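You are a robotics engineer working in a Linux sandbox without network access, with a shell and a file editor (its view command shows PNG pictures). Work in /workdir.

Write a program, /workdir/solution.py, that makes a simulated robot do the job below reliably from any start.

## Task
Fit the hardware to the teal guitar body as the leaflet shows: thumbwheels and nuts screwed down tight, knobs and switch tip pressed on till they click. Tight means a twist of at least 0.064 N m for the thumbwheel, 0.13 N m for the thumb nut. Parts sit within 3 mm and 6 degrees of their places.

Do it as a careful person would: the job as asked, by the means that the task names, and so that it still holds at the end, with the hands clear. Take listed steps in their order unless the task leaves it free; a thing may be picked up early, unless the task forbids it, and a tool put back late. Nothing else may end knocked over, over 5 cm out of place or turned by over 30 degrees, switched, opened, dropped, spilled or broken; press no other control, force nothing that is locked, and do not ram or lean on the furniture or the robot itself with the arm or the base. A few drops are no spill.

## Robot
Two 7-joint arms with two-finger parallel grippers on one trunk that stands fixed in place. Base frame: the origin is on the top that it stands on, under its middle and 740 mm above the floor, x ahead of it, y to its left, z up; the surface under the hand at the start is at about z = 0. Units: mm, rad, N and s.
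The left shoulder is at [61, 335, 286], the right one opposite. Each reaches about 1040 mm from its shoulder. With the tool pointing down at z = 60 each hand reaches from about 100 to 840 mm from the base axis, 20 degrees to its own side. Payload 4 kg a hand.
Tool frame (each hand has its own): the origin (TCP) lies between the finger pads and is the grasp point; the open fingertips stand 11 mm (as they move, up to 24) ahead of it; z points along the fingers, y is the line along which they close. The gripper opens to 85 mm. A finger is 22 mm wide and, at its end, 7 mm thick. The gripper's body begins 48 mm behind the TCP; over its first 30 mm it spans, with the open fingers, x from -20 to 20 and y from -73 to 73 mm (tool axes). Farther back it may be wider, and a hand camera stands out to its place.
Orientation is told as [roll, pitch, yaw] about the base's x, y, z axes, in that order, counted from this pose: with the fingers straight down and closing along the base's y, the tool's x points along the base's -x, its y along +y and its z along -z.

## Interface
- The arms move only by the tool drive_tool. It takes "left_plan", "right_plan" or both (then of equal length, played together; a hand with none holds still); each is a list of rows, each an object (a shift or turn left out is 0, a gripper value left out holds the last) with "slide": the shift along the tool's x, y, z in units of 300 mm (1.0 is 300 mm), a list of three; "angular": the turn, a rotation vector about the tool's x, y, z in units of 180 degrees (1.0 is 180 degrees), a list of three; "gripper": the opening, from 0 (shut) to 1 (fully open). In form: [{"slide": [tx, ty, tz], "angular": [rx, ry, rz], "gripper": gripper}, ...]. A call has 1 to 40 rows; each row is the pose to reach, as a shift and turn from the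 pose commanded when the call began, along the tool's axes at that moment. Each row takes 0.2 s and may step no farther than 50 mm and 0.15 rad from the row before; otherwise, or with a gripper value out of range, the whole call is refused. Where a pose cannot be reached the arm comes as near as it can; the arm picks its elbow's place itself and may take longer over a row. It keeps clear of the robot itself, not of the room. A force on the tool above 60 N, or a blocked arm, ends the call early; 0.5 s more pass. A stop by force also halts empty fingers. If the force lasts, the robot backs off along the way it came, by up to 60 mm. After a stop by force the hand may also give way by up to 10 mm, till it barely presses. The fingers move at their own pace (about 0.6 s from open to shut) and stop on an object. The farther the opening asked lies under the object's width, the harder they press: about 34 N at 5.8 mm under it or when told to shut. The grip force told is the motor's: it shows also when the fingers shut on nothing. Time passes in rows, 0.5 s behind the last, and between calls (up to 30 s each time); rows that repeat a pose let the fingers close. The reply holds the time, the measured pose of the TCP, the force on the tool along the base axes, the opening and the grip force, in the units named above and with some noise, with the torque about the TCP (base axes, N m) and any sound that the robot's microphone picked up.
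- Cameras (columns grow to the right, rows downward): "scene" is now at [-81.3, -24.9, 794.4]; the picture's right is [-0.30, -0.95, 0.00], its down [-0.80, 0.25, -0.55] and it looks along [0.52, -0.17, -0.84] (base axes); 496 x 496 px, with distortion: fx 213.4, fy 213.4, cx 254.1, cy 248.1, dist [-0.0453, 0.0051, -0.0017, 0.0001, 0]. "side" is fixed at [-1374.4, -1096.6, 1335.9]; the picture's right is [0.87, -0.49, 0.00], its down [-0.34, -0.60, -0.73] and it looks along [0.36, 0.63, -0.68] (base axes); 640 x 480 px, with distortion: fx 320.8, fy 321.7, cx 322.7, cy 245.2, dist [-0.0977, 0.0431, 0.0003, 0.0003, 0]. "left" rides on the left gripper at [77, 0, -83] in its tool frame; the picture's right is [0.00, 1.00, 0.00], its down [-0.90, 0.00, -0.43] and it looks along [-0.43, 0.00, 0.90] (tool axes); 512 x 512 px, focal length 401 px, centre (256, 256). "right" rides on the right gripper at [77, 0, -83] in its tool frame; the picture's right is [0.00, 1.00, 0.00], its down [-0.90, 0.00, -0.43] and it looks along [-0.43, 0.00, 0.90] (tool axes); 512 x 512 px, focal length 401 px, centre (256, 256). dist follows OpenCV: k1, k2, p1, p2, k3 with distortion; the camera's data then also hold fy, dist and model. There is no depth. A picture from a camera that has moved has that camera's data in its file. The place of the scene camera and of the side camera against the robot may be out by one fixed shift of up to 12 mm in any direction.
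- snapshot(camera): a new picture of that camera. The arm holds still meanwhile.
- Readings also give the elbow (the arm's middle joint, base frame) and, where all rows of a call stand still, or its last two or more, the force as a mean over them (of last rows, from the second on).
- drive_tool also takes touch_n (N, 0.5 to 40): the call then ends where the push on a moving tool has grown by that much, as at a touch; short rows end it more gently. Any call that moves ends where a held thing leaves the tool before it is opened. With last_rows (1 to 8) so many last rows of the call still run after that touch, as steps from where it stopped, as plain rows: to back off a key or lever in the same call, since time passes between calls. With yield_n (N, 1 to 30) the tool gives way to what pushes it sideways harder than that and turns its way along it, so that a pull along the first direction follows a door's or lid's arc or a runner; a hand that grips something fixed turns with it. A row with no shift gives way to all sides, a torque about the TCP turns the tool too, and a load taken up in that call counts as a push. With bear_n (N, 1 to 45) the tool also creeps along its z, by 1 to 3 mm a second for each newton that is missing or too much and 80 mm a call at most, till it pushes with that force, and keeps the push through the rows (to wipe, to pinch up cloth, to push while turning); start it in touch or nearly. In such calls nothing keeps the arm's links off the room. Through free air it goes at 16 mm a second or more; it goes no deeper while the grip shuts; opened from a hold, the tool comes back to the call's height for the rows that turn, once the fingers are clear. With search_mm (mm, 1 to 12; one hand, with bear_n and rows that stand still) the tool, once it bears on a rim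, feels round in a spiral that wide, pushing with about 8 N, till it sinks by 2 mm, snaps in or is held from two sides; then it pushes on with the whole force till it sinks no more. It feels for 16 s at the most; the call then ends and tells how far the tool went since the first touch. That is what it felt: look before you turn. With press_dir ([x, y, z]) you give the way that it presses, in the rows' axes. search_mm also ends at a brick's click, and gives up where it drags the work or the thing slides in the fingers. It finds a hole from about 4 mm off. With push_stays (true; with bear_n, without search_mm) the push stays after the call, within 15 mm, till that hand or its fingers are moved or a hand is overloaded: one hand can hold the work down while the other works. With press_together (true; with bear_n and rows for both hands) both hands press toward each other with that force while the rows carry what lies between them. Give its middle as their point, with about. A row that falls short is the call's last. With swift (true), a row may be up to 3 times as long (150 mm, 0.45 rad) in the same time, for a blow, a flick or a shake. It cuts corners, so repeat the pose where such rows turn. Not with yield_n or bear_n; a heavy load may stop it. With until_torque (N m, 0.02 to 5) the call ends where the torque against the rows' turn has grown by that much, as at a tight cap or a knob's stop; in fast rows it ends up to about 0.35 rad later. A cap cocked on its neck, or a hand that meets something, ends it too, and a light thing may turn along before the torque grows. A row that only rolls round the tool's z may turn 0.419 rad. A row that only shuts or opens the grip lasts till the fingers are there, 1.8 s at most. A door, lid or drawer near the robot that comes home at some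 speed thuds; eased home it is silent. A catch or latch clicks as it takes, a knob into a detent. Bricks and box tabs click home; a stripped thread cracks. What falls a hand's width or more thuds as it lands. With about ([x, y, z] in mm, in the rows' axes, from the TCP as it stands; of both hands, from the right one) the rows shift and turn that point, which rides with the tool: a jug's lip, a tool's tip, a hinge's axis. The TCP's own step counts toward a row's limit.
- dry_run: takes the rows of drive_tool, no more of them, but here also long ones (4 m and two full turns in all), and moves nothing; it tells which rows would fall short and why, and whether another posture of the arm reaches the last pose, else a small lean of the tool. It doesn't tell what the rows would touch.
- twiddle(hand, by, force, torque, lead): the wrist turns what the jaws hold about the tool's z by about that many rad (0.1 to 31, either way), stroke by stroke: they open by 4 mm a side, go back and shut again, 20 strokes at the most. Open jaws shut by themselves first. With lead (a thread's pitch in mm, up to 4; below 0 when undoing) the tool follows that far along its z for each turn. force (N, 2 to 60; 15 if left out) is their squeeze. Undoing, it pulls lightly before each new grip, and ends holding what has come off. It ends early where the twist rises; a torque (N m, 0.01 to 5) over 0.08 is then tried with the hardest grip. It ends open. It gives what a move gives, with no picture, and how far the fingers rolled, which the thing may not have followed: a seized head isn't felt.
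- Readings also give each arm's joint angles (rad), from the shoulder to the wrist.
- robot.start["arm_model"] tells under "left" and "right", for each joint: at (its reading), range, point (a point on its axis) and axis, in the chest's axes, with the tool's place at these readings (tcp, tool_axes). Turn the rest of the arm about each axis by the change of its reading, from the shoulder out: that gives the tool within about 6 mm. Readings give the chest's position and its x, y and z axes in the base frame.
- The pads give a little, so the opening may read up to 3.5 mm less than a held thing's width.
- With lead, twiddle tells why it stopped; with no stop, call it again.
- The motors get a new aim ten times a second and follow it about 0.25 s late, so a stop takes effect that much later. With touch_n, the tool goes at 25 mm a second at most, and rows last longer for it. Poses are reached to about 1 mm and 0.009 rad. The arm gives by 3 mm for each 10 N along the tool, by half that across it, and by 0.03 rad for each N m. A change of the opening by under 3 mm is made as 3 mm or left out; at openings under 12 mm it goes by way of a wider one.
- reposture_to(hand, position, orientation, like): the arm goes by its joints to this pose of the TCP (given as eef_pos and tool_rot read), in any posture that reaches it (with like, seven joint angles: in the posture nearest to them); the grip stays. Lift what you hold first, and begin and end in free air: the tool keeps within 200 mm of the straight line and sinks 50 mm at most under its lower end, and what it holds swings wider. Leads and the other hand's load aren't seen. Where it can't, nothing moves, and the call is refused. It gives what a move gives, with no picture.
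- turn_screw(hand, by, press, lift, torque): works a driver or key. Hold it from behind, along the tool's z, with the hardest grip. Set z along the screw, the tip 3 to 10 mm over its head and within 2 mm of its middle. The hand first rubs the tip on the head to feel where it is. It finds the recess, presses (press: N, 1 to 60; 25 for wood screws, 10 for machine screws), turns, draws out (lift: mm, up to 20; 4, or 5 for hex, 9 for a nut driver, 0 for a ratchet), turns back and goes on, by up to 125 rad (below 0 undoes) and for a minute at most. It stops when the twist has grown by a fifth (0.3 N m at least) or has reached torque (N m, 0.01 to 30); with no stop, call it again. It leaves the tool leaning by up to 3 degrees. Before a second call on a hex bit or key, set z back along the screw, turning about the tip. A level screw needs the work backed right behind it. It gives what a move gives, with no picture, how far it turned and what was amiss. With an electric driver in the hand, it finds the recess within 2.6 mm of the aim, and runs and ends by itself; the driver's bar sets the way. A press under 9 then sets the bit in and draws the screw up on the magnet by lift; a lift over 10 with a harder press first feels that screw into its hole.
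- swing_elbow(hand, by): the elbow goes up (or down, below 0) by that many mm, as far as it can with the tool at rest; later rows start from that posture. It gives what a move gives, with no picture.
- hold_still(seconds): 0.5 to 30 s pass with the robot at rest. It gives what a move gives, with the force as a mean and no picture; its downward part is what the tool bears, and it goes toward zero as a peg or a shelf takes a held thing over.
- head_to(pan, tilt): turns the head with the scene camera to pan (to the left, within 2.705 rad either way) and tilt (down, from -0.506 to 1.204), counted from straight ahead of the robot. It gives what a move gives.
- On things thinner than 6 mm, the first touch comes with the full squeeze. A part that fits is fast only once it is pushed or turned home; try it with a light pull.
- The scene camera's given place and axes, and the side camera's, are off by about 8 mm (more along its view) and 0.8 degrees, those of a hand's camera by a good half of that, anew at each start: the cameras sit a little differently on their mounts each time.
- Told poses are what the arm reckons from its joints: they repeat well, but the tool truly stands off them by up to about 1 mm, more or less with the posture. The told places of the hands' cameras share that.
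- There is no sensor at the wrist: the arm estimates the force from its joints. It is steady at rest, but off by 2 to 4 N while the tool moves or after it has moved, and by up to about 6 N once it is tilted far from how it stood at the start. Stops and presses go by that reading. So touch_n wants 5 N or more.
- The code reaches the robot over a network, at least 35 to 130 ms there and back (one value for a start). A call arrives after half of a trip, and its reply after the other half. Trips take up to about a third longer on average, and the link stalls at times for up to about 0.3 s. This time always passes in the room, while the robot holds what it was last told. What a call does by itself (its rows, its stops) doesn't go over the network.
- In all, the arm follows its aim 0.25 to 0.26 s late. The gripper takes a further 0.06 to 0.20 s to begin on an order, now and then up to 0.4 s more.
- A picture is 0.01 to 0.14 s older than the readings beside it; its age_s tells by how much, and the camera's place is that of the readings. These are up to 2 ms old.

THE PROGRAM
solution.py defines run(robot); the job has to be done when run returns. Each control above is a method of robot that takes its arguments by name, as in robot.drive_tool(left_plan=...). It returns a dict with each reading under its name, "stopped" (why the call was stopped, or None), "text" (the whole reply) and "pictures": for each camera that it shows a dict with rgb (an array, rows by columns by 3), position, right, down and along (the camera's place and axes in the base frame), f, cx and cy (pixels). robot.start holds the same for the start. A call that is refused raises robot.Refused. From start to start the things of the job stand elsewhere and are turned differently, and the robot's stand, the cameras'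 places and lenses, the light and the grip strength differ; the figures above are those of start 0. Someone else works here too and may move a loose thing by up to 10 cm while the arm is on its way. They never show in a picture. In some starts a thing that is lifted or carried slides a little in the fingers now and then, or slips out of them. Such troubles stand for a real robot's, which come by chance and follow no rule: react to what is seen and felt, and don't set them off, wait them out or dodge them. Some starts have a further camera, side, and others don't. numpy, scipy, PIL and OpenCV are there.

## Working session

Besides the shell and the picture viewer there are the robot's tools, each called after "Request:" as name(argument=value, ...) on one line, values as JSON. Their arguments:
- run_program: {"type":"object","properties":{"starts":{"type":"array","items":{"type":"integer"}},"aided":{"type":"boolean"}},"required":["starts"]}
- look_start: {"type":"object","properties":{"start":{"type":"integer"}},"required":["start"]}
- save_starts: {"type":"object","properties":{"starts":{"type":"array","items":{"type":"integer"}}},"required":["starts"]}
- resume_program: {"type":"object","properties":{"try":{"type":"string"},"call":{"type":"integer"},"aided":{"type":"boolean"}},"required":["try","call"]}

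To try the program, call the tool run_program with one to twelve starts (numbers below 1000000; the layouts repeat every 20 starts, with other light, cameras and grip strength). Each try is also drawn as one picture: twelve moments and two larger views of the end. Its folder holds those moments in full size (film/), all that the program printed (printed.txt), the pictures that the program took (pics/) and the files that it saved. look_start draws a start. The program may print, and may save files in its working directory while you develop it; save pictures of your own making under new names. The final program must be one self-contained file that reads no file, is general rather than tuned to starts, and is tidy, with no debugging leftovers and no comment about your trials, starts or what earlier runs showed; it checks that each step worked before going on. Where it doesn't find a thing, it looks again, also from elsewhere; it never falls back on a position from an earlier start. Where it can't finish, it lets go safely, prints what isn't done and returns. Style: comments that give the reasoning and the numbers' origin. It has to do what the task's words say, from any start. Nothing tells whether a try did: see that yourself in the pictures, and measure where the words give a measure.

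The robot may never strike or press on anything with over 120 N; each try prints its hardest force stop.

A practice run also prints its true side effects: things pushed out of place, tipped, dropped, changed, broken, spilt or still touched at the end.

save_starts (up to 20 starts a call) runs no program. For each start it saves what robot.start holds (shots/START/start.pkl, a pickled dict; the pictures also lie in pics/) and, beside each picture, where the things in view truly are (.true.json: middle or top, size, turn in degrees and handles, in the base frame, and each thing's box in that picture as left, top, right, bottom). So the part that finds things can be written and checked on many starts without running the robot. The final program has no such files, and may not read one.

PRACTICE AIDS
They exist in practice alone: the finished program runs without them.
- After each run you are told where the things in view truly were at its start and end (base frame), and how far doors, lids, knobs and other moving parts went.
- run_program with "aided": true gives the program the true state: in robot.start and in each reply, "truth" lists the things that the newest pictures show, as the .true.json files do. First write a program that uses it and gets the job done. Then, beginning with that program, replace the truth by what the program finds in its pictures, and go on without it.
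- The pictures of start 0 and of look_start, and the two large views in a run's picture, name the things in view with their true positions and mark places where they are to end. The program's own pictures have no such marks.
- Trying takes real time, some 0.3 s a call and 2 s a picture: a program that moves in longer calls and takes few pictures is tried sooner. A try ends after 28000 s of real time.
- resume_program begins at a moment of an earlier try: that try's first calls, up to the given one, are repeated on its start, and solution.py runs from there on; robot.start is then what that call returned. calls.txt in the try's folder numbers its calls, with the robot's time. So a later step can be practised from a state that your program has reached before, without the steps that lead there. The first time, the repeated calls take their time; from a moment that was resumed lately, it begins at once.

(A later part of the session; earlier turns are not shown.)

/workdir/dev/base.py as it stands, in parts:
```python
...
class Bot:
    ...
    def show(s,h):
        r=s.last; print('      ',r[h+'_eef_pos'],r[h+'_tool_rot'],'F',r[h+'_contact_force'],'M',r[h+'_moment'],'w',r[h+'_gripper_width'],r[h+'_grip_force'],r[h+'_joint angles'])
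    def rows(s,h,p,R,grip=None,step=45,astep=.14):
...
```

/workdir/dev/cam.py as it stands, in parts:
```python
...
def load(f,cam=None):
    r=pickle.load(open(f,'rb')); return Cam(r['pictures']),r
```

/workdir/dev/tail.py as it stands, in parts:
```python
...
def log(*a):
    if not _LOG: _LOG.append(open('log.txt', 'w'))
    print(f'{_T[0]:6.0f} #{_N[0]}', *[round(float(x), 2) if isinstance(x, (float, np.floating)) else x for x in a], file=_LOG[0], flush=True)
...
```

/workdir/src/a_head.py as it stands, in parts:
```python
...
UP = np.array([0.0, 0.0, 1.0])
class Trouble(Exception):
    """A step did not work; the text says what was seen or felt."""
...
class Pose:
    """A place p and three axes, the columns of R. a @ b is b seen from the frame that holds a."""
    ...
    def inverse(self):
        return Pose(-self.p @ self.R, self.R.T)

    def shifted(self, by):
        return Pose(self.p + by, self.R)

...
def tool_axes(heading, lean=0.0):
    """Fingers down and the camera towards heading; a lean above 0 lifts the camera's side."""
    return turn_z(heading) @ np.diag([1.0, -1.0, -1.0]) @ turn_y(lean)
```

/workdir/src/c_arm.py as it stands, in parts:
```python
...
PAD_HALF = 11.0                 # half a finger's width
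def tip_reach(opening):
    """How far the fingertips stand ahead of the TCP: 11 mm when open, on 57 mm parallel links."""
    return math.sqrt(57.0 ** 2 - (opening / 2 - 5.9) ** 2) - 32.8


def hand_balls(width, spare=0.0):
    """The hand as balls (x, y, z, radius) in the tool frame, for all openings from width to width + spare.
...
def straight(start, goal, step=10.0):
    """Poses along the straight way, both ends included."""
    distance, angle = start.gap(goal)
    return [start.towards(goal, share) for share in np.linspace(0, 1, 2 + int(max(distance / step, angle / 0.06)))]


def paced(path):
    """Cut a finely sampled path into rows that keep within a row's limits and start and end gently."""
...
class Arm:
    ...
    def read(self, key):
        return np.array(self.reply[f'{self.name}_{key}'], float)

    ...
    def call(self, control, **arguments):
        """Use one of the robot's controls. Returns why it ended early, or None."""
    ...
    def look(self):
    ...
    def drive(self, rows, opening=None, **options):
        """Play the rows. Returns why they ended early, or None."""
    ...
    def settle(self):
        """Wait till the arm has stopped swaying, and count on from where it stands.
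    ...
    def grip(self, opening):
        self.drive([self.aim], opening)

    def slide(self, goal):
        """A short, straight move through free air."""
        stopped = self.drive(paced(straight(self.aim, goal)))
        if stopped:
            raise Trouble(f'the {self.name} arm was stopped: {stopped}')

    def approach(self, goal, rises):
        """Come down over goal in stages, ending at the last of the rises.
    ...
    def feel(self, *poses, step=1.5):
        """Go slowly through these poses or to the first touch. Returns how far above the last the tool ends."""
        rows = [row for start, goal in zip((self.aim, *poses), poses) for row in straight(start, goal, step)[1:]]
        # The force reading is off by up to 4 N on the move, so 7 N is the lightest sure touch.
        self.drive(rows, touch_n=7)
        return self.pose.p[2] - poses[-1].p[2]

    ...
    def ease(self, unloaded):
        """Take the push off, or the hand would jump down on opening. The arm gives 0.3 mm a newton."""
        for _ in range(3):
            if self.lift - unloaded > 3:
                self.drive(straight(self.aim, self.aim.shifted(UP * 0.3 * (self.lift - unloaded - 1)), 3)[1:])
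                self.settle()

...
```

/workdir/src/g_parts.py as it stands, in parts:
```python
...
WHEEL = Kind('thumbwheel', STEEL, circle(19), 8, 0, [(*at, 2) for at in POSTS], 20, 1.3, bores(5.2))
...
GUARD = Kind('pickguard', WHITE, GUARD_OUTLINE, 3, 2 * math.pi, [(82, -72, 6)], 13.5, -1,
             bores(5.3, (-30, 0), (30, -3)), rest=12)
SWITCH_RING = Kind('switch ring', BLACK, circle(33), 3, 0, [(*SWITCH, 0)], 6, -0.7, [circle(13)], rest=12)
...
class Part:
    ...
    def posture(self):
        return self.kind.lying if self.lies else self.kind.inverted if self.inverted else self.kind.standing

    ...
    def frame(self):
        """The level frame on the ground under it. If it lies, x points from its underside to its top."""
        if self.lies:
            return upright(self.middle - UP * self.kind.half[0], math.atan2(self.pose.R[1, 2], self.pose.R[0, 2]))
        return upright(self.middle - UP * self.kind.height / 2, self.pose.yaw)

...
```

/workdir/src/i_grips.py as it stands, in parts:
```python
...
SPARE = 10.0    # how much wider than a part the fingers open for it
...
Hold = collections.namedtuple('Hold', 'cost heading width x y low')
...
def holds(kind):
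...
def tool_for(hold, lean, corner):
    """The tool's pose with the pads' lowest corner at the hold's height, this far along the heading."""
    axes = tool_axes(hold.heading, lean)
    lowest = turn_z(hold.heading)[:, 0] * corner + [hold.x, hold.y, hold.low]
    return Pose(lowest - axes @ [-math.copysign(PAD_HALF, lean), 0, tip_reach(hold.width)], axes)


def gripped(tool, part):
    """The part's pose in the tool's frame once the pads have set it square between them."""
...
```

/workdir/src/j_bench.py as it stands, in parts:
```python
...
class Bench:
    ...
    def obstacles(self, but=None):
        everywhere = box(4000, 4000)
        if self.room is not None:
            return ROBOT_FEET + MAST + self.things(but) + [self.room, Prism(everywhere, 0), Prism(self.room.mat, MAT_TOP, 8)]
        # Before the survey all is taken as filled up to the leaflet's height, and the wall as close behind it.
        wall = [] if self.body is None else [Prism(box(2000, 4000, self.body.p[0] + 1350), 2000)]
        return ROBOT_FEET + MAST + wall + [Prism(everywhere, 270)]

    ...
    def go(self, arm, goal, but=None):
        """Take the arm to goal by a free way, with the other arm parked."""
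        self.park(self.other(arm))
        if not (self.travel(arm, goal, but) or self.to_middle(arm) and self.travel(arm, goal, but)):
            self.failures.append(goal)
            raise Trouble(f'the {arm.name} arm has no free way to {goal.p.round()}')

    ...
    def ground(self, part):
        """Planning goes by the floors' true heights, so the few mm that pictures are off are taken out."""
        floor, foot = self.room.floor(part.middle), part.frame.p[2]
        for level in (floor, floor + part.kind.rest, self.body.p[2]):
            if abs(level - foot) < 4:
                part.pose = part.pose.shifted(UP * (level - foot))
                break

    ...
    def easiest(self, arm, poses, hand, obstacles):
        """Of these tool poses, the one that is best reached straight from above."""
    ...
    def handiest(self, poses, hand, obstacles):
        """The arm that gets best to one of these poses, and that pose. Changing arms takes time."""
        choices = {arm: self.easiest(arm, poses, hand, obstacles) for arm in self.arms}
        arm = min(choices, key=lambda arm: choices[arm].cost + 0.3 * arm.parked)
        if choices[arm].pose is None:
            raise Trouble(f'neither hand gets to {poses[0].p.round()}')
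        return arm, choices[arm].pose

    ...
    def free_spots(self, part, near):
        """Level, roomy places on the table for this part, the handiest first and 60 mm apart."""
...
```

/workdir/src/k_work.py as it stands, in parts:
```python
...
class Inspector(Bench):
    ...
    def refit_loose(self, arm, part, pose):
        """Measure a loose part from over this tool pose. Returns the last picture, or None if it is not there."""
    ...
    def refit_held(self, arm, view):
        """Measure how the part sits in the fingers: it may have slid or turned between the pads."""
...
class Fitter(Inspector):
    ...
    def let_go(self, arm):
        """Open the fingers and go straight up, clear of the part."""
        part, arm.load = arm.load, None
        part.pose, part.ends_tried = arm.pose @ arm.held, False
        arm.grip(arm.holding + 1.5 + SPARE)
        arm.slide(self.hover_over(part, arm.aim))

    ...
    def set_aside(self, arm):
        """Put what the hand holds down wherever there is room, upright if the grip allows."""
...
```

```bash
cd /workdir; ls dev runs | head -120; cat dev/build.sh dev/tail.py dev/rv.py dev/ds.py dev/ed.py dev/lg.sh; free -m; nproc
```

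```text
dev:
ba0.npy
ba0.py
ba1.npy
ba1.py
base.py
bodies.pkl
build.sh
cal.pkl
cam.py
ds.py
e1.py
e2.py
e3.py
e4.py
e5.py
e6.py
e7.py
e8.py
ed.py
ex1.py
ex2.py
ex3.py
ex4.py
ex5.py
ex6.py
find.pkl
lg.sh
maps.py
mont.py
outline.py
parts0.py
posts0.py
posts1.py
pp.py
prop.pkl
rv.py
src_014
stat.py
survey_main.py
t1.py
t10.py
t11.py
t12.py
t2.py
t3.py
t4.py
t5.py
t6.py
t7.py
t8.py
t9.py
t_cal.py
t_f.py
t_fall.py
t_find.py
t_find2.py
t_h.py
t_hand.py
t_hand2.py
t_k.py
t_knob.py
t_knob2.py
t_knob3.py
t_knob4.py
t_m.py
t_near.py
t_pin.py
t_plan.py
t_prop.py
t_prop2.py
t_room.py
t_tip.py
t_tip2.py
t_v.py
t_why.py
t_why2.py
t_x.py
tail.py
truth.pkl
v

runs:
002_start0
003_start0
004_start0
005_start0
006_start0
007_start0
008_start0
009_start10
009_start12
009_start17
009_start7
010_start0
010_start1
010_start10
010_start11
010_start2
010_start3
010_start4
010_start5
010_start6
010_start7
010_start8
010_start9
011_start10
011_start12
011_start13
011_start14
011_start15
011_start16
011_start17
011_start18
011_start19
011_start8
012_start13
012_start2
012_start5
012_start8
#!/bin/bash
# usage: build.sh final | build.sh dev [extra python]
cd /workdir
if [ "$1" = final ]; then cat src/*.py | grep -v '# DEV$' > solution.py
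else cat src/*.py dev/tail.py > solution.py; echo "$2" >> solution.py; fi
python -c "import ast;ast.parse(open('solution.py').read())" && wc -l solution.py


import pickle, time, traceback
np.set_printoptions(suppress=True, linewidth=220, precision=2)
cv2.setNumThreads(1)
_LOG = []; _T = [0.0]; _N = [0]; _VIEWS = []; _FITS = []
def log(*a):
    if not _LOG: _LOG.append(open('log.txt', 'w'))
    print(f'{_T[0]:6.0f} #{_N[0]}', *[round(float(x), 2) if isinstance(x, (float, np.floating)) else x for x in a], file=_LOG[0], flush=True)
def log_call(arm, control, args):
    r = arm.reply; _T[0] = r['time']
    extra = [l for l in r['text'].split('\n') if l and not re.match(r'(time|left_|right_|chest|head pan|(left|right) joints allow)', l)]
    if r['stopped'] or extra: log('      ', control, {k: v for k, v in args.items() if not k.endswith('plan')}, '->', r['stopped'], '|', ' / '.join(extra)[:260])
def log_view(arm, view):
    _N[0] += 1
    _VIEWS.append(dict(n=_N[0], arm=arm.name, jpg=cv2.imencode('.png', view.rgb.astype(np.uint8))[1] if False else None, told=(view.told.p, view.told.R), focal=view.focal, centre=view.centre, mount=arm.mount, grey=arm.grey, tool=(view.tool.p, view.tool.R), w=arm.width, t=_T[0],
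        load=arm.load and arm.load.kind.name, held=arm.load and (arm.held.p, arm.held.R)))
    view.n = _N[0]
    with open('views.pkl', 'ab') as f: pickle.dump(_VIEWS[-1], f)
def log_fit(views, edges, pose):
    with open('fits.pkl', 'ab') as f: pickle.dump(([v.n for v in views], pose.p, pose.R, edges.name), f)
def log_state(b):
    pickle.dump(dict(body=(b.body.p, b.body.R), parts=[(p.kind.name, p.pose.p, p.pose.R) for p in b.parts], heights=b.room.heights, mat=b.room.mat, mounts=[a.mount for a in b.arms], greys=[a.grey for a in b.arms]), open('state.pkl', 'wb'))
def log_step(b, kind, seat):
    log('---', kind.name, seat.p)
    P = lambda p: p and (p.p, p.R)
    part = lambda p: dict(kind=p.kind.name, pose=P(p.pose), ends_known=p.ends_known, fast=p.fast, seat=P(p.seat), home=p.home and p.kind.seats.index(p.home))
    with open('steps.pkl', 'ab') as f: pickle.dump(dict(n=_N[0], t=_T[0], kind=kind.name, seat=kind.seats.index(seat), body=P(b.body), parts=[part(p) for p in b.parts], phantoms=[part(p) for p in b.phantoms],
        failures=[P(p) for p in b.failures], plank=[(p.polygon, p.top) for p in b.plank], overviews=[v.n for v in b.overviews],
        arms=[dict(reply={k: v for k, v in a.reply.items() if k != 'pictures'}, aim=P(a.aim), parked=a.parked, load=a.load and b.parts.index(a.load), held=P(a.held), holding=a.holding) for a in b.arms]), f)
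def run(robot):
    fitter = Fitter(robot)
    try:
        fitter.survey()
        gave = 0
        for kind in globals().get('only', lambda f: LEAFLET_ORDER)(fitter):
            for seat in kind.seats:
                try:
                    if gave < 3: fitter.fit(kind, seat)
                except Exception as trouble:
                    gave += 1
                    print('gave up', trouble); log('GAVE UP', traceback.format_exc()); fitter.finish()
    except Exception as trouble: print('Stopped', trouble); log('STOP', traceback.format_exc())
    try: fitter.finish()
    except Exception: log(traceback.format_exc()); print(traceback.format_exc()[-400:])
    log('END cpu', time.process_time())

def drill(f, kind, how, rng):
    """Dev only: let a part fall, or mislead the program about which way up it is; then let it stand the part up again."""
    seat = kind.seats[0]
    log('=== drill', kind.name, how)
    for _ in range(4):
        loose = [p for p in f.parts if p.kind is kind and p.seat is None]
        move = f.next_move(loose[0], seat)
        if how == 'lie':
            loose[0].swap_ends(); move = f.next_move(loose[0], seat); marks, kind.marks = kind.marks, np.zeros((0, 2)); edges = kind.edges
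            kind.edges = edges + edges.moved(kind.inverted.offset)[len(solid(kind.outline, 0, kind.height).points):]
            try: ok = f.take(move)
            finally:
                kind.marks, kind.edges = marks, edges
                if not move.arm.load: loose[0].swap_ends()
        else: ok = f.take(move)
        if ok: break
    arm = move.arm
    if how == 'lie': f.hand_over(arm)
    else:
        spots = f.free_spots(arm.load, arm.pose.p)[:8] if how != 'body' else [f.body.apply([rng.uniform(-120, 100), rng.uniform(-70, 70), 0]) for _ in range(8)]
        poses = [Pose(s + UP * rng.uniform(90, 130), tool_axes(rng.uniform(0, 6.28), rng.uniform(-.3, .6)) @ turn([rng.choice([-1, 1]) * rng.uniform(.7, 1.5), 0, 0])) for s in spots for _ in range(40)]
        poses = [p for p in poses if arm.strain(p) < 1 and f.clearance(arm, [p], arm.hand(), f.obstacles() + f.idle_arm(arm), 15)[0] > 0]
        for p in poses:
            with contextlib.suppress(Trouble):
                f.go(arm, p); break
        arm.grip(arm.width + 25); arm.grip(0); arm.settle(); log('dropped at', arm.pose.p)
        f.recover(arm, False)
    done = []
    def insert(arm, seat):
        part = arm.load; f.set_aside(arm); log('drill done', kind.name, part.middle); print('drill done', kind.name, part.middle.round()); part.home = seat; done.append(part)
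    def next_move(part, seat):
        return Fitter.next_move(f, part, seat)
    f.insert = insert
    keep = [p for p in f.parts if p.kind is kind and any(np.linalg.norm(o.middle - p.middle[:2]) < 3 for o in f.origins)]
    for p in keep: p.seat = f.body.inverse() @ p.pose
    try: f.fit(kind, seat)
    finally:
        del f.insert
        for p in done: p.home = None
        for p in keep: p.seat = None

def drills(f, plans):
    key = int(abs(f.robot.start['left_eef_pos'][0]) * 10 + abs(f.robot.start['right_eef_pos'][1]) * 1000)
    rng = np.random.default_rng(key)
    for kind, how in plans:
        try: drill(f, kind, how, rng)
        except Exception as trouble:
            print('drill failed', kind.name, trouble); log('DRILL FAILED', traceback.format_exc()); f.finish()
    return []
"""Views of a run: R=load('012_start9'); R[n] is a View."""
from ds import *
import json,os
from mont import mont
def stream(f):
    out=[]
    if not os.path.exists(f): return out
    with open(f,'rb') as h:
        while True:
            try: out.append(pickle.load(h))
            except EOFError: return out
class Run:
    def __init__(s,name):
        s.d=glob.glob('/workdir/runs/'+name+'*')[0] if not os.path.isdir('/workdir/runs/'+name) else '/workdir/runs/'+name
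        s.meta={m['n']:m for m in stream(s.d+'/views.pkl')}
        s.fits=stream(s.d+'/fits.pkl')
        s.state=pickle.load(open(s.d+'/state.pkl','rb')) if os.path.exists(s.d+'/state.pkl') else None
        s.files=[(f,json.load(open(f[:-3]+'json'))) for f in sorted(glob.glob(s.d+'/pics/*.png'),key=lambda f:int(os.path.basename(f).split('_')[0])) if ('left' in f or 'right' in f) and not os.path.basename(f).startswith('000_')]
    def file(s,n):
        m=s.meta[n]
        if n<=len(s.files) and np.linalg.norm(np.array(s.files[n-1][1]['position'])-m['told'][0])<0.3: return s.files[n-1][0]
        c=[(np.linalg.norm(np.array(j['position'])-m['told'][0])+0.001*abs(k+1-n),f) for k,(f,j) in enumerate(s.files)]
        d,f=min(c); assert d<1,('no picture',n); return f
    def __getitem__(s,n):
        m=s.meta[n]; p,R=m['told']
        v=View(dict(rgb=cv2.imread(s.file(n))[...,::-1],position=p,right=R[:,0],down=R[:,1],along=R[:,2],f=m['focal'][0],fy=m['focal'][1],cx=m['centre'][0],cy=m['centre'][1]))
        k=int(m['arm']=='right')
        v.remount(m['mount'] if np.any(m['mount']) or not s.state else s.state['mounts'][k]); v.grey=m['grey'] if m['grey'] is not None or not s.state else s.state['greys'][k]
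        v.tool=Pose(*m['tool']); v.n=n; v.meta=m
        for c in hand_corners(m['w']): v.hide(v.tool.apply(c))
        return v
KINDS={k.name:k for k in LEAFLET_ORDER}
def crop(v,at,half=60,zoom=4,edges=(),gamma=1.0):
    c=v.project(np.array(at,float)); x0,y0=int(c[0])-half,int(c[1])-half
    im=(255*(v.rgb[...,::-1]/255)**gamma).astype(np.uint8)
    M=np.array([[zoom,0,-x0*zoom+(zoom-1)/2],[0,zoom,-y0*zoom+(zoom-1)/2]],float)
    im=cv2.warpAffine(im,M,(2*half*zoom,)*2,flags=cv2.INTER_CUBIC)
    for e,col in zip(edges,[(0,0,255),(0,255,0),(255,0,255)]):
        for p in v.project(e.points[e.seen_from(v.camera.p)]):
            q=M@[p[0],p[1],1]; cv2.circle(im,(int(round(q[0])),int(round(q[1]))),1,col,-1)
    cv2.putText(im,'#%d'%v.n,(3,14),0,0.5,(0,255,255),1)
    return im

class Fake:
    """Enough of a robot for planning."""
    class Refused(Exception): pass
    start={f'{n}_{k}':v for n in('left','right') for k,v in (('eef_pos',[0,0,0]),('tool_rot',[0,0,0]),('gripper_width',85))}
    start['pictures']={n:dict(rgb=np.zeros((512,512,3)),position=[0,0,0],right=[1,0,0],down=[0,1,0],along=[0,0,1],f=401,cx=256,cy=256) for n in ('left','right')}
def set_pose(arm,pose,w=None):
    r=arm.reply=dict(arm.reply); n=arm.name
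    r[n+'_eef_pos']=pose.p; r[n+'_tool_rot']=Rotation.from_matrix(pose.R@np.diag([-1.,1,-1])).as_euler('xyz')
    r[n+'_joint angles']=arm.joints_for(pose); r[n+'_elbow']=arm.elbow_for(pose)[1]; arm.aim=pose
    if w is not None: r[n+'_gripper_width']=w
def offline(b):
    for a in b.arms:
        a.can_follow=lambda rows:True; a.raise_elbow=lambda:None; a.settle=lambda:None
        def drive(rows,opening=None,a=a,**o): set_pose(a,rows[-1],opening); a.last=rows
        a.drive=drive
    return b
def from_survey(R):
    b=Fitter(Fake); s=R.state; b.body=Pose(*s['body']); b.parts=[Part(KINDS[k],Pose(p,Rm)) for k,p,Rm in s['parts']]
    b.overviews=[R[n] for n in R.meta if R.meta[n]['grey'] is None]
    for a,m,g in zip(b.arms,s['mounts'],s['greys']): a.mount=m; a.grey=g; set_pose(a,a.parking()); a.parked=True
    b.first_views=list(b.overviews); b.origins=[p.prism() for p in b.parts]; b.map_room(); return offline(b)

def from_step(R,n):
    """The state at the last step that began at or before picture n."""
    s=[s for s in stream(R.d+'/steps.pkl') if s['n']<=n][-1]; b=from_survey(R); P=lambda x:x and Pose(*x)
    def part(d):
        p=Part(KINDS[d['kind']],P(d['pose'])); p.ends_known=d['ends_known']; p.fast=d['fast']; p.seat=P(d['seat']); p.home=None if d['home'] is None else p.kind.seats[d['home']]; return p
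    extra=len(s['overviews'])>len(b.overviews)
    b.body=P(s['body']); b.parts=[part(d) for d in s['parts']]; b.phantoms=[part(d) for d in s['phantoms']]; b.failures=[P(x) for x in s['failures']]; b.plank=[Prism(p,t,.5) for p,t in s['plank']]
    if extra: b.overviews=[R[k] for k in s['overviews']]; b.map_room()
    for a,d in zip(b.arms,s['arms']):
        a.reply=d['reply']; a.aim=P(d['aim']); a.parked=d['parked']; a.load=None if d['load'] is None else b.parts[d['load']]; a.held=P(d['held']); a.holding=d['holding']
    b.kind=KINDS[s['kind']]; b.seat=b.kind.seats[s['seat']]
    return b
import pickle,glob,sys,time,numpy as np
sys.path.insert(0,'/workdir/dev')
exec(''.join(open(f).read() for f in sorted(glob.glob('/workdir/src/*.py'))))
cv2.setNumThreads(1)
np.set_printoptions(suppress=True,linewidth=200,precision=2)
def dataset(L):
    f=f'/workdir/runs/011_start{L}/data.pkl' if L in (8,10) or L>=12 else f'/workdir/runs/010_start{L}/data.pkl'
    return pickle.load(open(f,'rb'))
TRUTH=pickle.load(open('/workdir/dev/truth.pkl','rb'))
NAME={'guitar bridge':'bridge','tailpiece spacer':'spacer'}
C=pickle.load(open('/workdir/dev/cal.pkl','rb'))
def mkview(x,m,w=85):
    v=View(x['pic']).remount(m)
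    for c in hand_corners(w): v.hide(Pose(x['p'],x['R']).apply(c))
    return v
def views(L):
    d=dataset(L); out=[]
    for a in ('left','right'):
        if (L,a) in C:
            m,p,y=C[L,a]
            V=[mkview(x,m) for x in d['data'] if x['tag']=='survey' and x['arm']==a]
            g=mat_colour(V,upright(p,y))
            for v in V: v.grey=g
            out+=V
    return out
def log(*a): print(*a)
def log_call(*a): pass
log_view=log_fit=log_state=log_step=log_call
def sub(f,a,b,n=1):
    s=open(f).read(); assert s.count(a)>=1,(f,a); assert n!=1 or s.count(a)==1,(f,a,s.count(a)); open(f,'w').write(s.replace(a,b))
def between(f,a,b,new):
    s=open(f).read(); i=s.index(a); j=s.index(b,i) if b else len(s); open(f,'w').write(s[:i]+new+s[j:])
#!/bin/bash
# lg.sh RUN [from-pattern] [lines]
grep -v -e 'swing_elbow' -e '^  File' -e '^    [~^a-z]' -e '^$' /workdir/runs/$1/log.txt | awk '!/ found / || $2!="#33" && $2!="#34" && $2!="#32"' | sed -e 's/np.float64//g' -e 's/  */ /g' -e 's/\[ /[/g' | cut -c1-${W:-170}
               total        used        free      shared  buff/cache   available
Mem:            3984         309        3545          13         361        3675
Swap:              0           0           0
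2
```

```bash
cd /workdir; cp -r src dev/src_016; for s in 20 21 22 27 29 30 31 32 33 34 37 39; do echo "== $s"; W=190 dev/lg.sh 016_start$s | awk '/--- pickguard/{p=1} /--- switch ring/{p=0} p' | grep -E 'move|loose|down|shut|TROUBLE|held|seat|lowered' | head -12; done
```

```text
== 20
 1980 #125 move pickguard right cost 2.19 w 45.4 lean 0.0 from [540.59 -418.22 13.5 ] to [276.58 -170.38 52.79]
 1998 #127 loose pickguard at [540.57 -418.48 13.44] off [-0.02 -0.26 -0.06] 0.0 match 0.94 paint 1.0
 2002 #127 down -0.41 [-0.07 -0.69 -0.41] lift -2.1
 2010 #127 shut 13.1 of 45.4 moved [4.33 -0.49 11.19] lift 16.7
 2010 #127 TROUBLE the fingers shut to 13 mm on a pickguard of 45 mm
 2018 #127 move pickguard right cost 2.93 w 45.4 lean 0.0 from [540.57 -418.48 13.44] to [276.58 -170.38 52.79]
 2034 #129 loose pickguard at [536.99 -418.44 15.02] off [-3.58 0.04 1.58] 0.04 match 0.18 paint 0.0
 2193 #151 move pickguard right cost 4.82 w 47 lean 0.0 from [678.01 -653.19 1.5 ] to [276.58 -170.38 52.79]
 2222 #153 loose pickguard at [676.22 -655.27 1.18] off [-1.79 -2.08 -0.32] 0.01 match 0.25 paint 1.0
 2582 #202 TROUBLE no hand had room to take a pickguard
 2592 #202 move pickguard right cost 4.44 w 47 lean 0.0 from [678.69 -656.09 1.5 ] to [678.69 -656.09 3. ]
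 2608 #204 loose pickguard at [674.19 -658.59 3.4 ] off [-4.5 -2.49 1.9 ] -0.01 match 0.29 paint 1.0
== 21
 2441 #157 move pickguard right cost 1.67 w 45.4 lean 0.0 from [418.21 -464.29 15.5 ] to [277.3 -170.36 51.06]
 2456 #159 loose pickguard at [417.48 -464.31 15.1 ] off [-0.73 -0.02 -0.4 ] -0.0 match 0.96 paint 1.0
 2460 #159 down -0.17 [-0.49 0.09 -0.17] lift 2.4
 2463 #159 shut 45.2 of 45.4 moved [-0.59 0.19 -0.17] lift 2.7
 2474 #161 held pickguard [-0.07 0.65 -0.09] [-0.17 -0.38 -0.33] [0.95] | [-0.06 0.65 -0.07] [-0.17 -0.43 -0.32] [0.95] |
 2480 #161 lowered [0.16 -0.09 -3.31] 0.21 depth 3.31 force [0.4 0.6 1.8] lift 0.0
 2494 #163 seat pickguard off [0.01 0.09 0.15] angle 0.6 match [0.93 0.95]
== 22
== 27
 2266 #153 move pickguard right cost 1.83 w 45.4 lean 0.0 from [484.04 -694.9 15.5 ] to [276.49 -469.22 52.26]
 2278 #155 loose pickguard at [484.29 -695.24 15.74] off [0.25 -0.34 0.24] -0.0 match 0.92 paint 1.0
 2282 #155 down -0.1 [-0.39 0.24 -0.1 ] lift 1.4
 2289 #155 shut 12.4 of 45.4 moved [4.01 -1.46 9.7 ] lift 11.3
 2289 #155 TROUBLE the fingers shut to 12 mm on a pickguard of 45 mm
 2296 #155 move pickguard right cost 2.53 w 47 lean 0.0 from [484.29 -695.24 15.74] to [276.49 -469.22 52.26]
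 2307 #157 loose pickguard at [497.31 -697.1 15.6 ] off [13.02 -1.85 -0.13] 0.01 match 0.93 paint 1.0
 2307 #157 move pickguard right cost 2.53 w 47 lean 0.0 from [497.31 -697.1 15.5 ] to [276.49 -469.22 52.26]
 2316 #159 loose pickguard at [497.36 -697.32 15.58] off [0.04 -0.23 0.08] 0.0 match 0.93 paint 1.0
 2320 #159 down 0.01 [0.5 0.24 0.01] lift -1.2
 2328 #159 shut 9.5 of 47 moved [6.8 -1.46 13.31] lift 16.6
 2328 #159 TROUBLE the fingers shut to 10 mm on a pickguard of 47 mm
== 29
 3047 #222 move pickguard right cost 2.77 w 45.4 lean 0.0 from [537.14 -291.91 13.5 ] to [276.75 -69.66 51.42]
 3060 #224 loose pickguard at [536.84 -292.23 14.08] off [-0.3 -0.32 0.58] -0.01 match 0.85 paint 1.0
 3064 #224 down -0.35 [0.18 -0.19 -0.35] lift 0.1
 3066 #224 shut 45.1 of 45.4 moved [0.08 -0.19 -0.25] lift 0.3
 3071 #224 drive_tool {} -> stopped in row 13 (right hand): the held thing left the tool; the commanded pose is now the measured one | stopped in row 13 (right hand): the held thing left the
 3073 #224 TROUBLE the pickguard has left the fingers
 3091 #226 move pickguard right cost 2.36 w 47 lean 0.0 from [397.93 -157.55 46.92] to [276.75 -69.66 51.42]
 3108 #228 loose pickguard at [397.34 -157.48 50.41] off [-0.55 0.23 3.5 ] 0.01 match 0.96 paint 1.0
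 3113 #228 down -0.02 [0.23 -0.04 -0.02] lift 1.9
 3116 #228 shut 0.0 of 47 moved [-0.17 0.16 1.48] lift 4.8
 3116 #228 TROUBLE the fingers shut to 0 mm on a pickguard of 47 mm
 3121 #228 move pickguard left cost 2.28 w 47 lean 0.0 from [397.34 -157.48 50.41] to [276.75 -69.66 51.42]
== 30
 3047 #230 move pickguard right cost 0.75 w 45.4 lean 0.0 from [477.21 -440.8 13.5 ] to [204. 141.26 2. ]
 3071 #232 loose pickguard at [477.25 -440.89 14.17] off [0.04 -0.09 0.67] 0.0 match 0.91 paint 1.0
 3075 #232 down -0.54 [0.25 -0.18 -0.54] lift 1.5
 3078 #232 shut 45.1 of 45.4 moved [0.25 -0.18 -0.24] lift 1.7
 3087 #233 held pickguard [0.24 0.31 1.09] [-3.88 -0.41 0.07] [0.93] | [0.26 0.35 1.12] [-4.2 -0.62 0.14] [0.93] |
 3092 #233 put down -0.36 0.0
 3094 #233 move pickguard left cost 4.09 w 47 lean 0.0 from [204.02 141. 3.5 ] to [227.24 -219.55 51.68]
 3117 #235 loose pickguard at [205.38 140.95 2.94] off [1.36 -0.05 -0.56] 0.02 match 0.92 paint 1.0
 3121 #235 down -0.06 [-0.11 -0.01 -0.06] lift 0.1
 3124 #235 shut 46.7 of 47 moved [0.49 -0.21 0.24] lift 0.0
 3138 #237 held pickguard [-0.15 -0.43 -0.74] [-0.12 -0.05 -0.23] [0.92] | [-0.17 -0.44 -0.72] [-0.13 -0. -0.24] [0.92] |
 3144 #237 lowered [-0.24 0.2 -3.36] 0.31 depth 3.28 force [0.2 -1.1 -0.3] lift 0.0
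== 31
 9752 #541 move pickguard right cost 2.19 w 45.4 lean 0.0 from [388.8 -414.97 15.5 ] to [276.5 -120.12 51.76]
 9765 #543 loose pickguard at [389.53 -415.72 15.12] off [0.73 -0.75 -0.38] -0.0 match 0.92 paint 1.0
 9769 #543 down 0.21 [0.92 0.17 0.21] lift -0.4
 9771 #543 shut 0.0 of 45.4 moved [1.22 -0.03 3.31] lift 7.8
 9771 #543 TROUBLE the fingers shut to 0 mm on a pickguard of 45 mm
 9778 #543 move pickguard right cost 2.57 w 45.4 lean 0.0 from [389.53 -415.72 15.12] to [276.5 -120.12 51.76]
 9794 #545 loose pickguard at [396.12 -406.05 10.06] off [6.59 9.67 -5.07] 0.08 match 0.24 paint 0.0
 9807 #547 move pickguard right cost 2.25 w 45.4 lean 0.0 from [416. -402.15 15.5 ] to [276.5 -120.12 51.76]
 9826 #549 loose pickguard at [415.64 -401.96 11.41] off [-0.77 0.03 -4.02] -0.01 match 0.94 paint 1.0
 9865 #556 TROUBLE no hand had room to take a pickguard
 9869 #556 move pickguard right cost 2.25 w 45.4 lean 0.0 from [415.36 -400.94 15.5 ] to [276.5 -120.12 51.76]
 9881 #558 loose pickguard at [415.49 -401.76 11.4 ] off [-0.28 -0.97 -4.03] -0.01 match 0.95 paint 1.0
== 32
 3095 #239 move pickguard right cost 0.75 w 45.4 lean 0.0 from [412.15 -603.47 15.5 ] to [204. 41.36 2. ]
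 3122 #241 loose pickguard at [411.95 -601.82 15.49] off [-0.2 1.65 -0.01] -0.0 match 0.96 paint 1.0
 3126 #241 down 0.24 [0.69 0.24 0.24] lift 2.3
 3128 #241 shut 45.1 of 45.4 moved [-0.21 0.14 -0.26] lift 1.0
 3135 #241 drive_tool {} -> stopped in row 24 (right hand): the held thing left the tool; the commanded pose is now the measured one | stopped in row 24 (right hand): the held thing left the
 3138 #241 TROUBLE the right arm was stopped on its way: stopped in row 24 (right hand): the held thing left the tool; the commanded pose is now the measured one
 3163 #243 move pickguard left cost 1.89 w 45.4 lean 0.0 from [212.41 39.86 3.5 ] to [226.36 -319.91 52.06]
 3178 #245 loose pickguard at [212.46 40.65 3.63] off [0.05 0.79 0.13] -0.0 match 0.97 paint 1.0
 3182 #245 down -0.7 [-0.35 0.04 -0.7 ] lift 0.3
 3185 #245 shut 0.0 of 45.4 moved [0.25 -0.76 3.6 ] lift 9.0
 3185 #245 TROUBLE the fingers shut to 0 mm on a pickguard of 45 mm
 3190 #245 move pickguard left cost 2.73 w 43.2 lean 0.0 from [212.46 40.65 3.63] to [226.36 -319.91 52.06]
== 33
 2990 #235 move pickguard right cost 2.93 w 43.2 lean -0.3 from [503.32 -483.44 15.5 ] to [276.88 -269.96 51.05]
 3005 #237 loose pickguard at [503.24 -484.2 14.57] off [-0.08 -0.76 -0.93] 0.0 match 0.93 paint 1.0
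 3008 #237 down -0.33 [-0.23 -0.17 -0.33] lift 1.8
 3011 #237 shut 42.8 of 43.2 moved [-0.23 -0.17 -0.23] lift 2.0
 3022 #239 held pickguard [-0.09 -0.42 -0.05] [-0.02 0.21 -0.57] [0.94] | [-0.09 -0.43 -0.06] [-0.03 0.22 -0.57] [0.94] |
 3029 #239 lowered [-0.03 -0.22 -7.56] 0.13 depth 7.55 force [0. -2.8 4.5] lift 3.5
 3043 #241 seat pickguard off [0.17 0.11 -0.16] angle 0.1 match [0.94 0.91]
== 34
== 37
 2029 #122 move pickguard right cost 1.36 w 45.4 lean 0.0 from [443.88 -195.04 15.5 ] to [276.95 30.48 52.39]
 2042 #124 loose pickguard at [443.56 -194.84 15.63] off [-0.32 0.2 0.13] -0.0 match 0.97 paint 1.0
 2046 #124 down -0.3 [-0.51 -0.01 -0.3 ] lift 2.8
 2051 #124 shut 17.2 of 45.4 moved [3.19 0.59 7.2 ] lift 13.6
 2051 #124 TROUBLE the fingers shut to 17 mm on a pickguard of 45 mm
 2058 #124 move pickguard left cost 1.54 w 45.4 lean 0.0 from [443.56 -194.84 15.63] to [276.95 30.48 52.39]
 2082 #126 loose pickguard at [457.72 -196.29 24.6 ] off [14.24 -1.6 8.97] -0.02 match 0.38 paint 1.0
 2105 #128 move pickguard right cost 1.37 w 45.4 lean 0.0 from [463.21 -187.22 15.5 ] to [276.95 30.48 52.39]
 2119 #130 loose pickguard at [462.04 -187.59 12.51] off [-1.71 -0.6 -2.87] -0.02 match 0.73 paint 1.0
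 2124 #130 down -0.27 [0.41 0.25 -0.27] lift 2.6
 2132 #130 shut 18.3 of 45.4 moved [2.11 0.75 5.43] lift 11.1
 2132 #130 TROUBLE the fingers shut to 18 mm on a pickguard of 45 mm
== 39
 3008 #204 move pickguard left cost 1.25 w 45.4 lean 0.0 from [411.49 -231.85 15.5 ] to [227.89 -18.23 52.28]
 3021 #206 loose pickguard at [412.61 -230.43 15.69] off [1.12 1.42 0.19] -0.0 match 0.97 paint 1.0
 3026 #206 down -0.36 [-0.01 0.61 -0.36] lift 1.4
 3029 #206 shut 0.0 of 45.4 moved [0.79 -1.19 3.64] lift 5.3
 3029 #206 TROUBLE the fingers shut to 0 mm on a pickguard of 45 mm
 3034 #206 move pickguard right cost 1.72 w 45.4 lean 0.0 from [412.61 -230.43 15.69] to [227.89 -18.23 52.28]
 3060 #208 loose pickguard at [414.08 -230.02 13.5 ] off [1.46 0.4 -2.19] 0.06 match 0.2 paint 0.0
 3074 #210 move pickguard right cost 1.34 w 45.4 lean 0.0 from [438.64 -230.52 15.5 ] to [227.89 -18.23 52.28]
 3088 #212 loose pickguard at [439.13 -230.48 12.7 ] off [0.03 0.04 -2.73] -0.01 match 0.94 paint 1.0
 3094 #212 down 0.23 [-0.04 -0.02 0.23] lift 0.4
 3103 #212 shut 10.8 of 45.4 moved [2.56 0.18 5.23] lift 8.6
 3103 #212 TROUBLE the fingers shut to 11 mm on a pickguard of 45 mm
```

```bash
cd /workdir; for s in 20 21 22 27 29 30 31 32 33 34 37 39; do W=190 dev/lg.sh 016_start$s | grep -E 'pressed home|shut .* of (33|19|16|12|25)\.?0? ' | awk '{print}' | sed "s/^/$s /"; done | awk '{k=$7; n[k]++; if ($5+0 < $7-2) bad[k]++} END {for (k in n) print k, n[k], bad[k]}'; for s in 20 21 22 27 29 30 31 32 33 34 37 39; do W=190 dev/lg.sh 016_start$s | grep -E 'pressed home|of 33' | sed "s/^/$s /"; done; W=190 dev/lg.sh 016_start32 | awk '/--- pickguard/{p=1} /--- switch ring/{p=0} p' | grep -E 'loose|down|shut' | head -30
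```

```text
shut 2 
12 1 
16 2 
20  2908 #236 shut 30.4 of 33.28 moved [0.07 -0.35 -0.07] lift 1.0
21  2518 #165 shut 32.8 of 33.28 moved [-0.5 -0.32 0.02] lift 1.6
27  3778 #353 shut 30.8 of 33.28 moved [-0.21 0.17 0.13] lift -0.7
29  4440 #409 shut 30.5 of 33.28 moved [0.09 0.6 0.43] lift 1.3
30  3182 #241 shut 32.8 of 33.28 moved [0.24 0.51 -0.04] lift 0.7
32  3349 #261 shut 30.5 of 33.28 moved [0.24 0.17 -0.28] lift 1.9
33  3065 #243 shut 32.9 of 33.28 moved [0.02 0.28 -0.2 ] lift 1.9
 3122 #241 loose pickguard at [411.95 -601.82 15.49] off [-0.2 1.65 -0.01] -0.0 match 0.96 paint 1.0
 3126 #241 down 0.24 [0.69 0.24 0.24] lift 2.3
 3128 #241 shut 45.1 of 45.4 moved [-0.21 0.14 -0.26] lift 1.0
 3178 #245 loose pickguard at [212.46 40.65 3.63] off [0.05 0.79 0.13] -0.0 match 0.97 paint 1.0
 3182 #245 down -0.7 [-0.35 0.04 -0.7 ] lift 0.3
 3185 #245 shut 0.0 of 45.4 moved [0.25 -0.76 3.6 ] lift 9.0
 3185 #245 TROUBLE the fingers shut to 0 mm on a pickguard of 45 mm
 3200 #247 loose pickguard at [212.49 44.22 3.52] off [0.03 3.57 -0.11] 0.03 match 0.97 paint 1.0
 3204 #247 down 0.08 [-0.25 0.04 0.08] lift -1.0
 3208 #247 shut 0.0 of 43.2 moved [0.25 -0.76 3.78] lift -0.6
 3208 #247 TROUBLE the fingers shut to 0 mm on a pickguard of 43 mm
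 3222 #249 loose pickguard at [212.37 48.45 3.66] off [-0.11 4.23 0.14] 0.01 match 0.97 paint 1.0
 3232 #251 loose pickguard at [212.55 48.62 3.89] off [0.18 0.17 0.39] -0.0 match 0.96 paint 1.0
 3236 #251 down 0.69 [0.17 0.43 0.69] lift -0.5
 3239 #251 shut 0.0 of 47 moved [-0.13 0.93 3.69] lift 9.1
 3239 #251 TROUBLE the fingers shut to 0 mm on a pickguard of 47 mm
 3255 #253 loose pickguard at [212.26 48.74 3.69] off [-0.29 0.12 -0.2 ] 0.0 match 0.97 paint 1.0
 3258 #253 down -0.06 [-0.08 -0.15 -0.06] lift -0.7
 3261 #253 shut 0.0 of 45.4 moved [0.22 -0.75 3.64] lift 8.6
 3261 #253 TROUBLE the fingers shut to 0 mm on a pickguard of 45 mm
 3275 #255 loose pickguard at [212.55 48.53 3.68] off [0.29 -0.21 -0.01] -0.0 match 0.96 paint 1.0
 3279 #255 down -0.08 [0.25 -0.33 -0.08] lift 0.3
 3282 #255 shut 0.0 of 43.2 moved [-0.45 -0.33 3.32] lift 9.5
 3282 #255 TROUBLE the fingers shut to 0 mm on a pickguard of 43 mm
 3295 #257 loose pickguard at [212.49 48.36 3.97] off [-0.05 -0.17 0.29] 0.0 match 0.96 paint 1.0
 3298 #257 down -0.18 [0.23 0.18 -0.18] lift -0.3
 3301 #257 shut 0.0 of 47 moved [0.43 -0.92 3.82] lift 8.0
 3301 #257 TROUBLE the fingers shut to 0 mm on a pickguard of 47 mm
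 3315 #259 loose pickguard at [211.79 50.51 3.6 ] off [-0.7 2.15 -0.37] 0.03 match 0.97 paint 1.0
 3319 #259 down -0.16 [-0.33 -0.02 -0.16] lift -0.4
```

```bash
cd /workdir; cat dev/t_v.py dev/t_f.py dev/t_near.py dev/stat.py; ls runs/016_start32 runs/016_start32/film; sed -n 1,3p runs/016_start32/calls.txt; du -sh runs; df -h /workdir | tail -1
```

```text
import sys; sys.path.insert(0,'/workdir/dev')
from rv import *
R=Run(sys.argv[1]); ns=[int(a) for a in sys.argv[2:]]
ims=[]
for n in ns:
    v=R[n]; im=(255*(v.rgb[...,::-1]/255)**.75).astype(np.uint8).copy(); cv2.putText(im,f'#{n} {v.meta["arm"]} {v.tool.p.round()}',(3,14),0,0.5,(0,255,255),1); ims.append(im)
w=min(4,len(ims)); ims+=[ims[0]*0]*(-len(ims)%w)
im=np.vstack([np.hstack(ims[k:k+w]) for k in range(0,len(ims),w)])
if w==4: im=cv2.resize(im,None,fx=.8,fy=.8,interpolation=cv2.INTER_AREA)
cv2.imwrite('/workdir/dev/v/m.png',im)
"""t_f.py run n n ...: the logged fits that end at these pictures."""
import sys; sys.path.insert(0,'/workdir/dev')
from rv import *
R=Run(sys.argv[1]); ims=[]
for last in sys.argv[2:]:
    f=[f for f in R.fits if f[0][-1]==int(last)][-1]; pose=Pose(f[1],f[2]); k=KINDS[f[3]]
    for n in f[0]:
        v=R[n]; h=int(np.clip(1.5*401*(k.radius+4)/np.linalg.norm(v.camera.p-pose.p),50,200))
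        ims.append(cv2.resize(crop(v,pose.apply(UP*k.height/2),h,max(2,200//h),[k.edges.moved(pose)],.7),(400,400)))
w=min(4,len(ims)); ims+=[ims[0]*0]*(-len(ims)%w)
cv2.imwrite('/workdir/dev/v/m.png',np.vstack([np.hstack(ims[k:k+w]) for k in range(0,len(ims),w)]))
import sys; sys.path.insert(0,'/workdir/dev')
from rv import *
R=Run(sys.argv[1]); p=np.array([float(a) for a in sys.argv[2:5]]); lo,hi=int(sys.argv[5]),int(sys.argv[6])
c=[]
for n,m in R.meta.items():
    if lo<=n<=hi:
        q=Pose(*m['told']).local(p)
        if q[2]>0 and abs(q[0]/q[2])<.58 and -.58<q[1]/q[2]<.3: c.append((np.linalg.norm(q),n))
ns=[n for _,n in sorted(c)[:int(sys.argv[7]) if len(sys.argv)>7 else 4]]; print(ns)
ims=[crop(R[n],p,130,2,gamma=.75) for n in ns]
w=min(3,len(ims)); ims+=[ims[0]*0]*(-len(ims)%w)
cv2.imwrite('/workdir/dev/v/'+(sys.argv[8] if len(sys.argv)>8 else 'm')+'.png',np.vstack([np.hstack(ims[k:k+w]) for k in range(0,len(ims),w)]))
import re,sys,glob,numpy as np,collections
np.set_printoptions(suppress=True,precision=2,linewidth=200)
seat=collections.defaultdict(list); srch=collections.defaultdict(list); low=collections.Counter()
for d in sorted(glob.glob('/workdir/runs/%s*'%sys.argv[1])):
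    kind=None
    for l in open(d+'/log.txt'):
        m=re.search(r'--- ([a-z ]+) \[',l)
        if m: kind=m.group(1)
        m=re.search(r'#(\d+) seat ([a-z ]+) off \[(.*?)\] angle ([\d.]+) match \[(.*?)\]',l)
        if m: seat[m.group(2)].append((d[-2:],int(m.group(1)),np.array(m.group(3).split(),float),float(m.group(4)),np.mean(np.array(m.group(5).split(),float))))
        if ' lowered ' in l: low[kind]+=1
        m=re.search(r'#(\d+) searched \[(.*?)\] depth ([-\d.]+)',l)
        if m: srch[kind].append((d[-2:],int(m.group(1)),float(m.group(3))))
for k,v in seat.items():
    o=np.array([x[2] for x in v]); print(k,len(v),'median',np.median(o,0),'match min/med',round(min(x[4] for x in v),2),round(np.median([x[4] for x in v]),2),'lowered',low[k],'searched',srch[k])
    for x in v:
        if np.hypot(*x[2][:2])>1.2 or x[3]>2.5 or x[4]<0.55 or (abs(x[2][2])>1.2 and not (k in('thumbwheel','thumb nut') and 4<x[2][2]<7.5)): print('     ',x)
runs/016_start32:
calls.txt
film
film.png
fits.pkl
log.txt
pics
printed.txt
solution.py
state.pkl
steps.pkl
views.pkl

runs/016_start32/film:
00_0s.png
01_75s.png
02_168s.png
03_403s.png
04_895s.png
05_1227s.png
06_1536s.png
07_2133s.png
08_2940s.png
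09_3613s.png
10_4216s.png
11_4740s.png
1 1.8 s swing_elbow
2 2.8 s hold_still
3 3.9 s hold_still
3.2G	runs
/dev/vda        252G  4.7G   77G   6% /
```

```bash
cd /workdir; cat > dev/ex7.py <<'EOF'

def touches(f, arm, openings):
    probe = Part(SWITCH_RING, Pose())
    spots = f.free_spots(probe, arm.shoulder + [330, -arm.side * 130, 0])
    for spot in spots[:6]:
        poses = [Pose(spot + UP * 23, tool_axes(h)) for h in np.arange(12) * math.pi / 6]
        cost, pose = f.easiest(arm, poses, hand_balls(60, 25), f.obstacles())
        if pose is not None: break
    f.go(arm, pose.shifted(UP * 30))
    for opening in openings:
        arm.grip(opening); arm.settle()
        goal = Pose([*spot[:2], spot[2] + tip_reach(opening)], pose.R)
        arm.approach(goal, (8, 4)); unloaded = arm.lift
        arm.feel(goal.shifted(-UP * 9), step=1)
        log('TOUCH', arm.name, 'asked', opening, 'width', arm.width, 'height', arm.pose.p[2] - spot[2], 'model', tip_reach(arm.width), 'diff', arm.pose.p[2] - spot[2] - tip_reach(arm.width), 'lift', arm.lift - unloaded, 'floor', spot[2], spot[:2])
        arm.slide(arm.aim.shifted(UP * 18))

def trial(f, part, hold, lean, touch, mode):
    kind = part.kind
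    corner = -math.copysign(6 if lean else PAD_HALF, lean)
    def plan():
        holds_ = [hold, hold._replace(heading=hold.heading + math.pi)] if kind is GUARD else [hold]
        poses = [part.frame @ alike @ tool_for(h, lean, corner) for alike in kind.alike for h in holds_]
        arm, pose = f.handiest([p.shifted(UP * 3) for p in poses], hand_balls(hold.width, SPARE), f.obstacles(part))
        return arm, pose.shifted(-UP * 3)
    arm, pick = plan()
    planned = part.frame
    arm.grip(hold.width + SPARE)
    if f.refit_loose(arm, part, pick) is None: raise Trouble('gone')
    if part.pose.R[2, 2] < 0.995: raise Trouble('leans')
    pick = part.frame @ planned.inverse() @ pick
    foot = part.frame.p[2]
    f.ground(part)
    arm.approach(pick, (part.posture.height + 13, part.posture.height + 6))
    unloaded = arm.lift
    if touch:
        arm.drive([arm.aim], hold.width + 4); arm.settle()
        arm.slide(Pose([*pick.p[:2], arm.aim.p[2]], pick.R))
        short = arm.feel(pick.shifted(-UP * 5), step=1) - 5
        push = arm.lift - unloaded
        arm.ease(unloaded)
    else:
        short = arm.feel(pick, step=3); push = arm.lift - unloaded
    z0 = arm.pose.p[2]
    widths = []
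    for opening in {'shut': [0], 'two': [hold.width - 2, 0], 'soft': [hold.width - 3], 'step': [hold.width + 1, hold.width - 3, hold.width - 7]}[mode]:
        arm.grip(opening); widths.append((round(arm.width, 1), float(arm.read('grip_force'))))
    arm.settle()
    rose, w1, lift1 = arm.pose.p[2] - z0, arm.width, arm.lift - unloaded
    base = arm.aim
    stopped = arm.drive(paced(straight(arm.aim, arm.aim.shifted(UP * 30)))); arm.call('hold_still', seconds=2)
    ok = arm.width > hold.width - 4 and arm.read('grip_force') > 8
    log('TRIAL', kind.name, 'foot', foot, 'x', hold.x, 'low', hold.low, 'lean', lean, 'touch', touch, mode, 'OK' if ok else 'FAIL', '| short', short, 'push', push, widths, 'w', w1, 'rose', rose, 'lift', lift1, 'after', arm.width, arm.read('grip_force'), arm.name)
    if ok:
        arm.load, arm.holding, arm.held = part, arm.width, gripped(pick.shifted(UP * (z0 - pick.p[2])), part)
        f.refit_held(arm, arm.look())
    return arm, base, ok

def put_back(f, arm, base):
    arm.approach(base, (8,)); unloaded = arm.lift
    arm.feel(base.shifted(-UP * 0.3)); arm.ease(unloaded)
    part, pose = arm.load, arm.load.pose
    f.let_go(arm); part.pose = pose

def only(f):
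    key = int(abs(f.robot.start['left_eef_pos'][0]) * 10 + abs(f.robot.start['right_eef_pos'][1]) * 1000)
    rng = np.random.default_rng(key)
    modes = ['shut', 'two', 'soft', 'step']
    def guarded(fn):
        try: fn()
        except Exception: 
            log('FAILED', traceback.format_exc()[-300:])
            for arm in f.arms:
                with contextlib.suppress(Exception):
                    if arm.load is not None and arm.lost_load: arm.load = None
                    if arm.load is not None: f.set_aside(arm)
                    elif arm.aim.p[2] < 100: arm.slide(arm.aim.shifted(UP * 40))
    def after(arm, base, ok):
        if ok: put_back(f, arm, base)
    def over(): return _T[0] > 1350
    guarded(lambda: touches(f, f.arms[0], (85, 55, 45, 25, 0)))
    guarded(lambda: touches(f, f.arms[1], (70, 48, 35, 15, 0)))
    def part_of(kind): return [p for p in f.parts if p.kind is kind][0]
    def guard():
        part = part_of(GUARD)
        def hold(low):
            x, w = [(0, 45.4), (-30, 42.8), (-30, 42.8)][rng.integers(3)]
            return Hold(0, 0, w, x, 22 - w / 2, low)
        for k, mode in enumerate(rng.permutation(modes)[:3]):
            arm, base, ok = trial(f, part, hold(rng.choice([-3, -4.5])), 0, False, mode)
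            if k < 2: after(arm, base, ok)
        if ok: f.set_aside(arm)
        for mode in list(rng.permutation(modes)) * 2:
            if over(): return
            after(*trial(f, part, hold(0), 0, True, mode))
    guarded(guard)
    def wheel():
        part = part_of(WHEEL)
        for mode in rng.permutation(modes)[:3]:
            if _T[0] > 1480: return
            after(*trial(f, part, holds(WHEEL)[0], rng.choice([0.45, -0.45]), False, mode))
    guarded(wheel)
    return []
EOF
dev/build.sh dev "$(cat dev/ex7.py)"
```

```text
2460 solution.py
```

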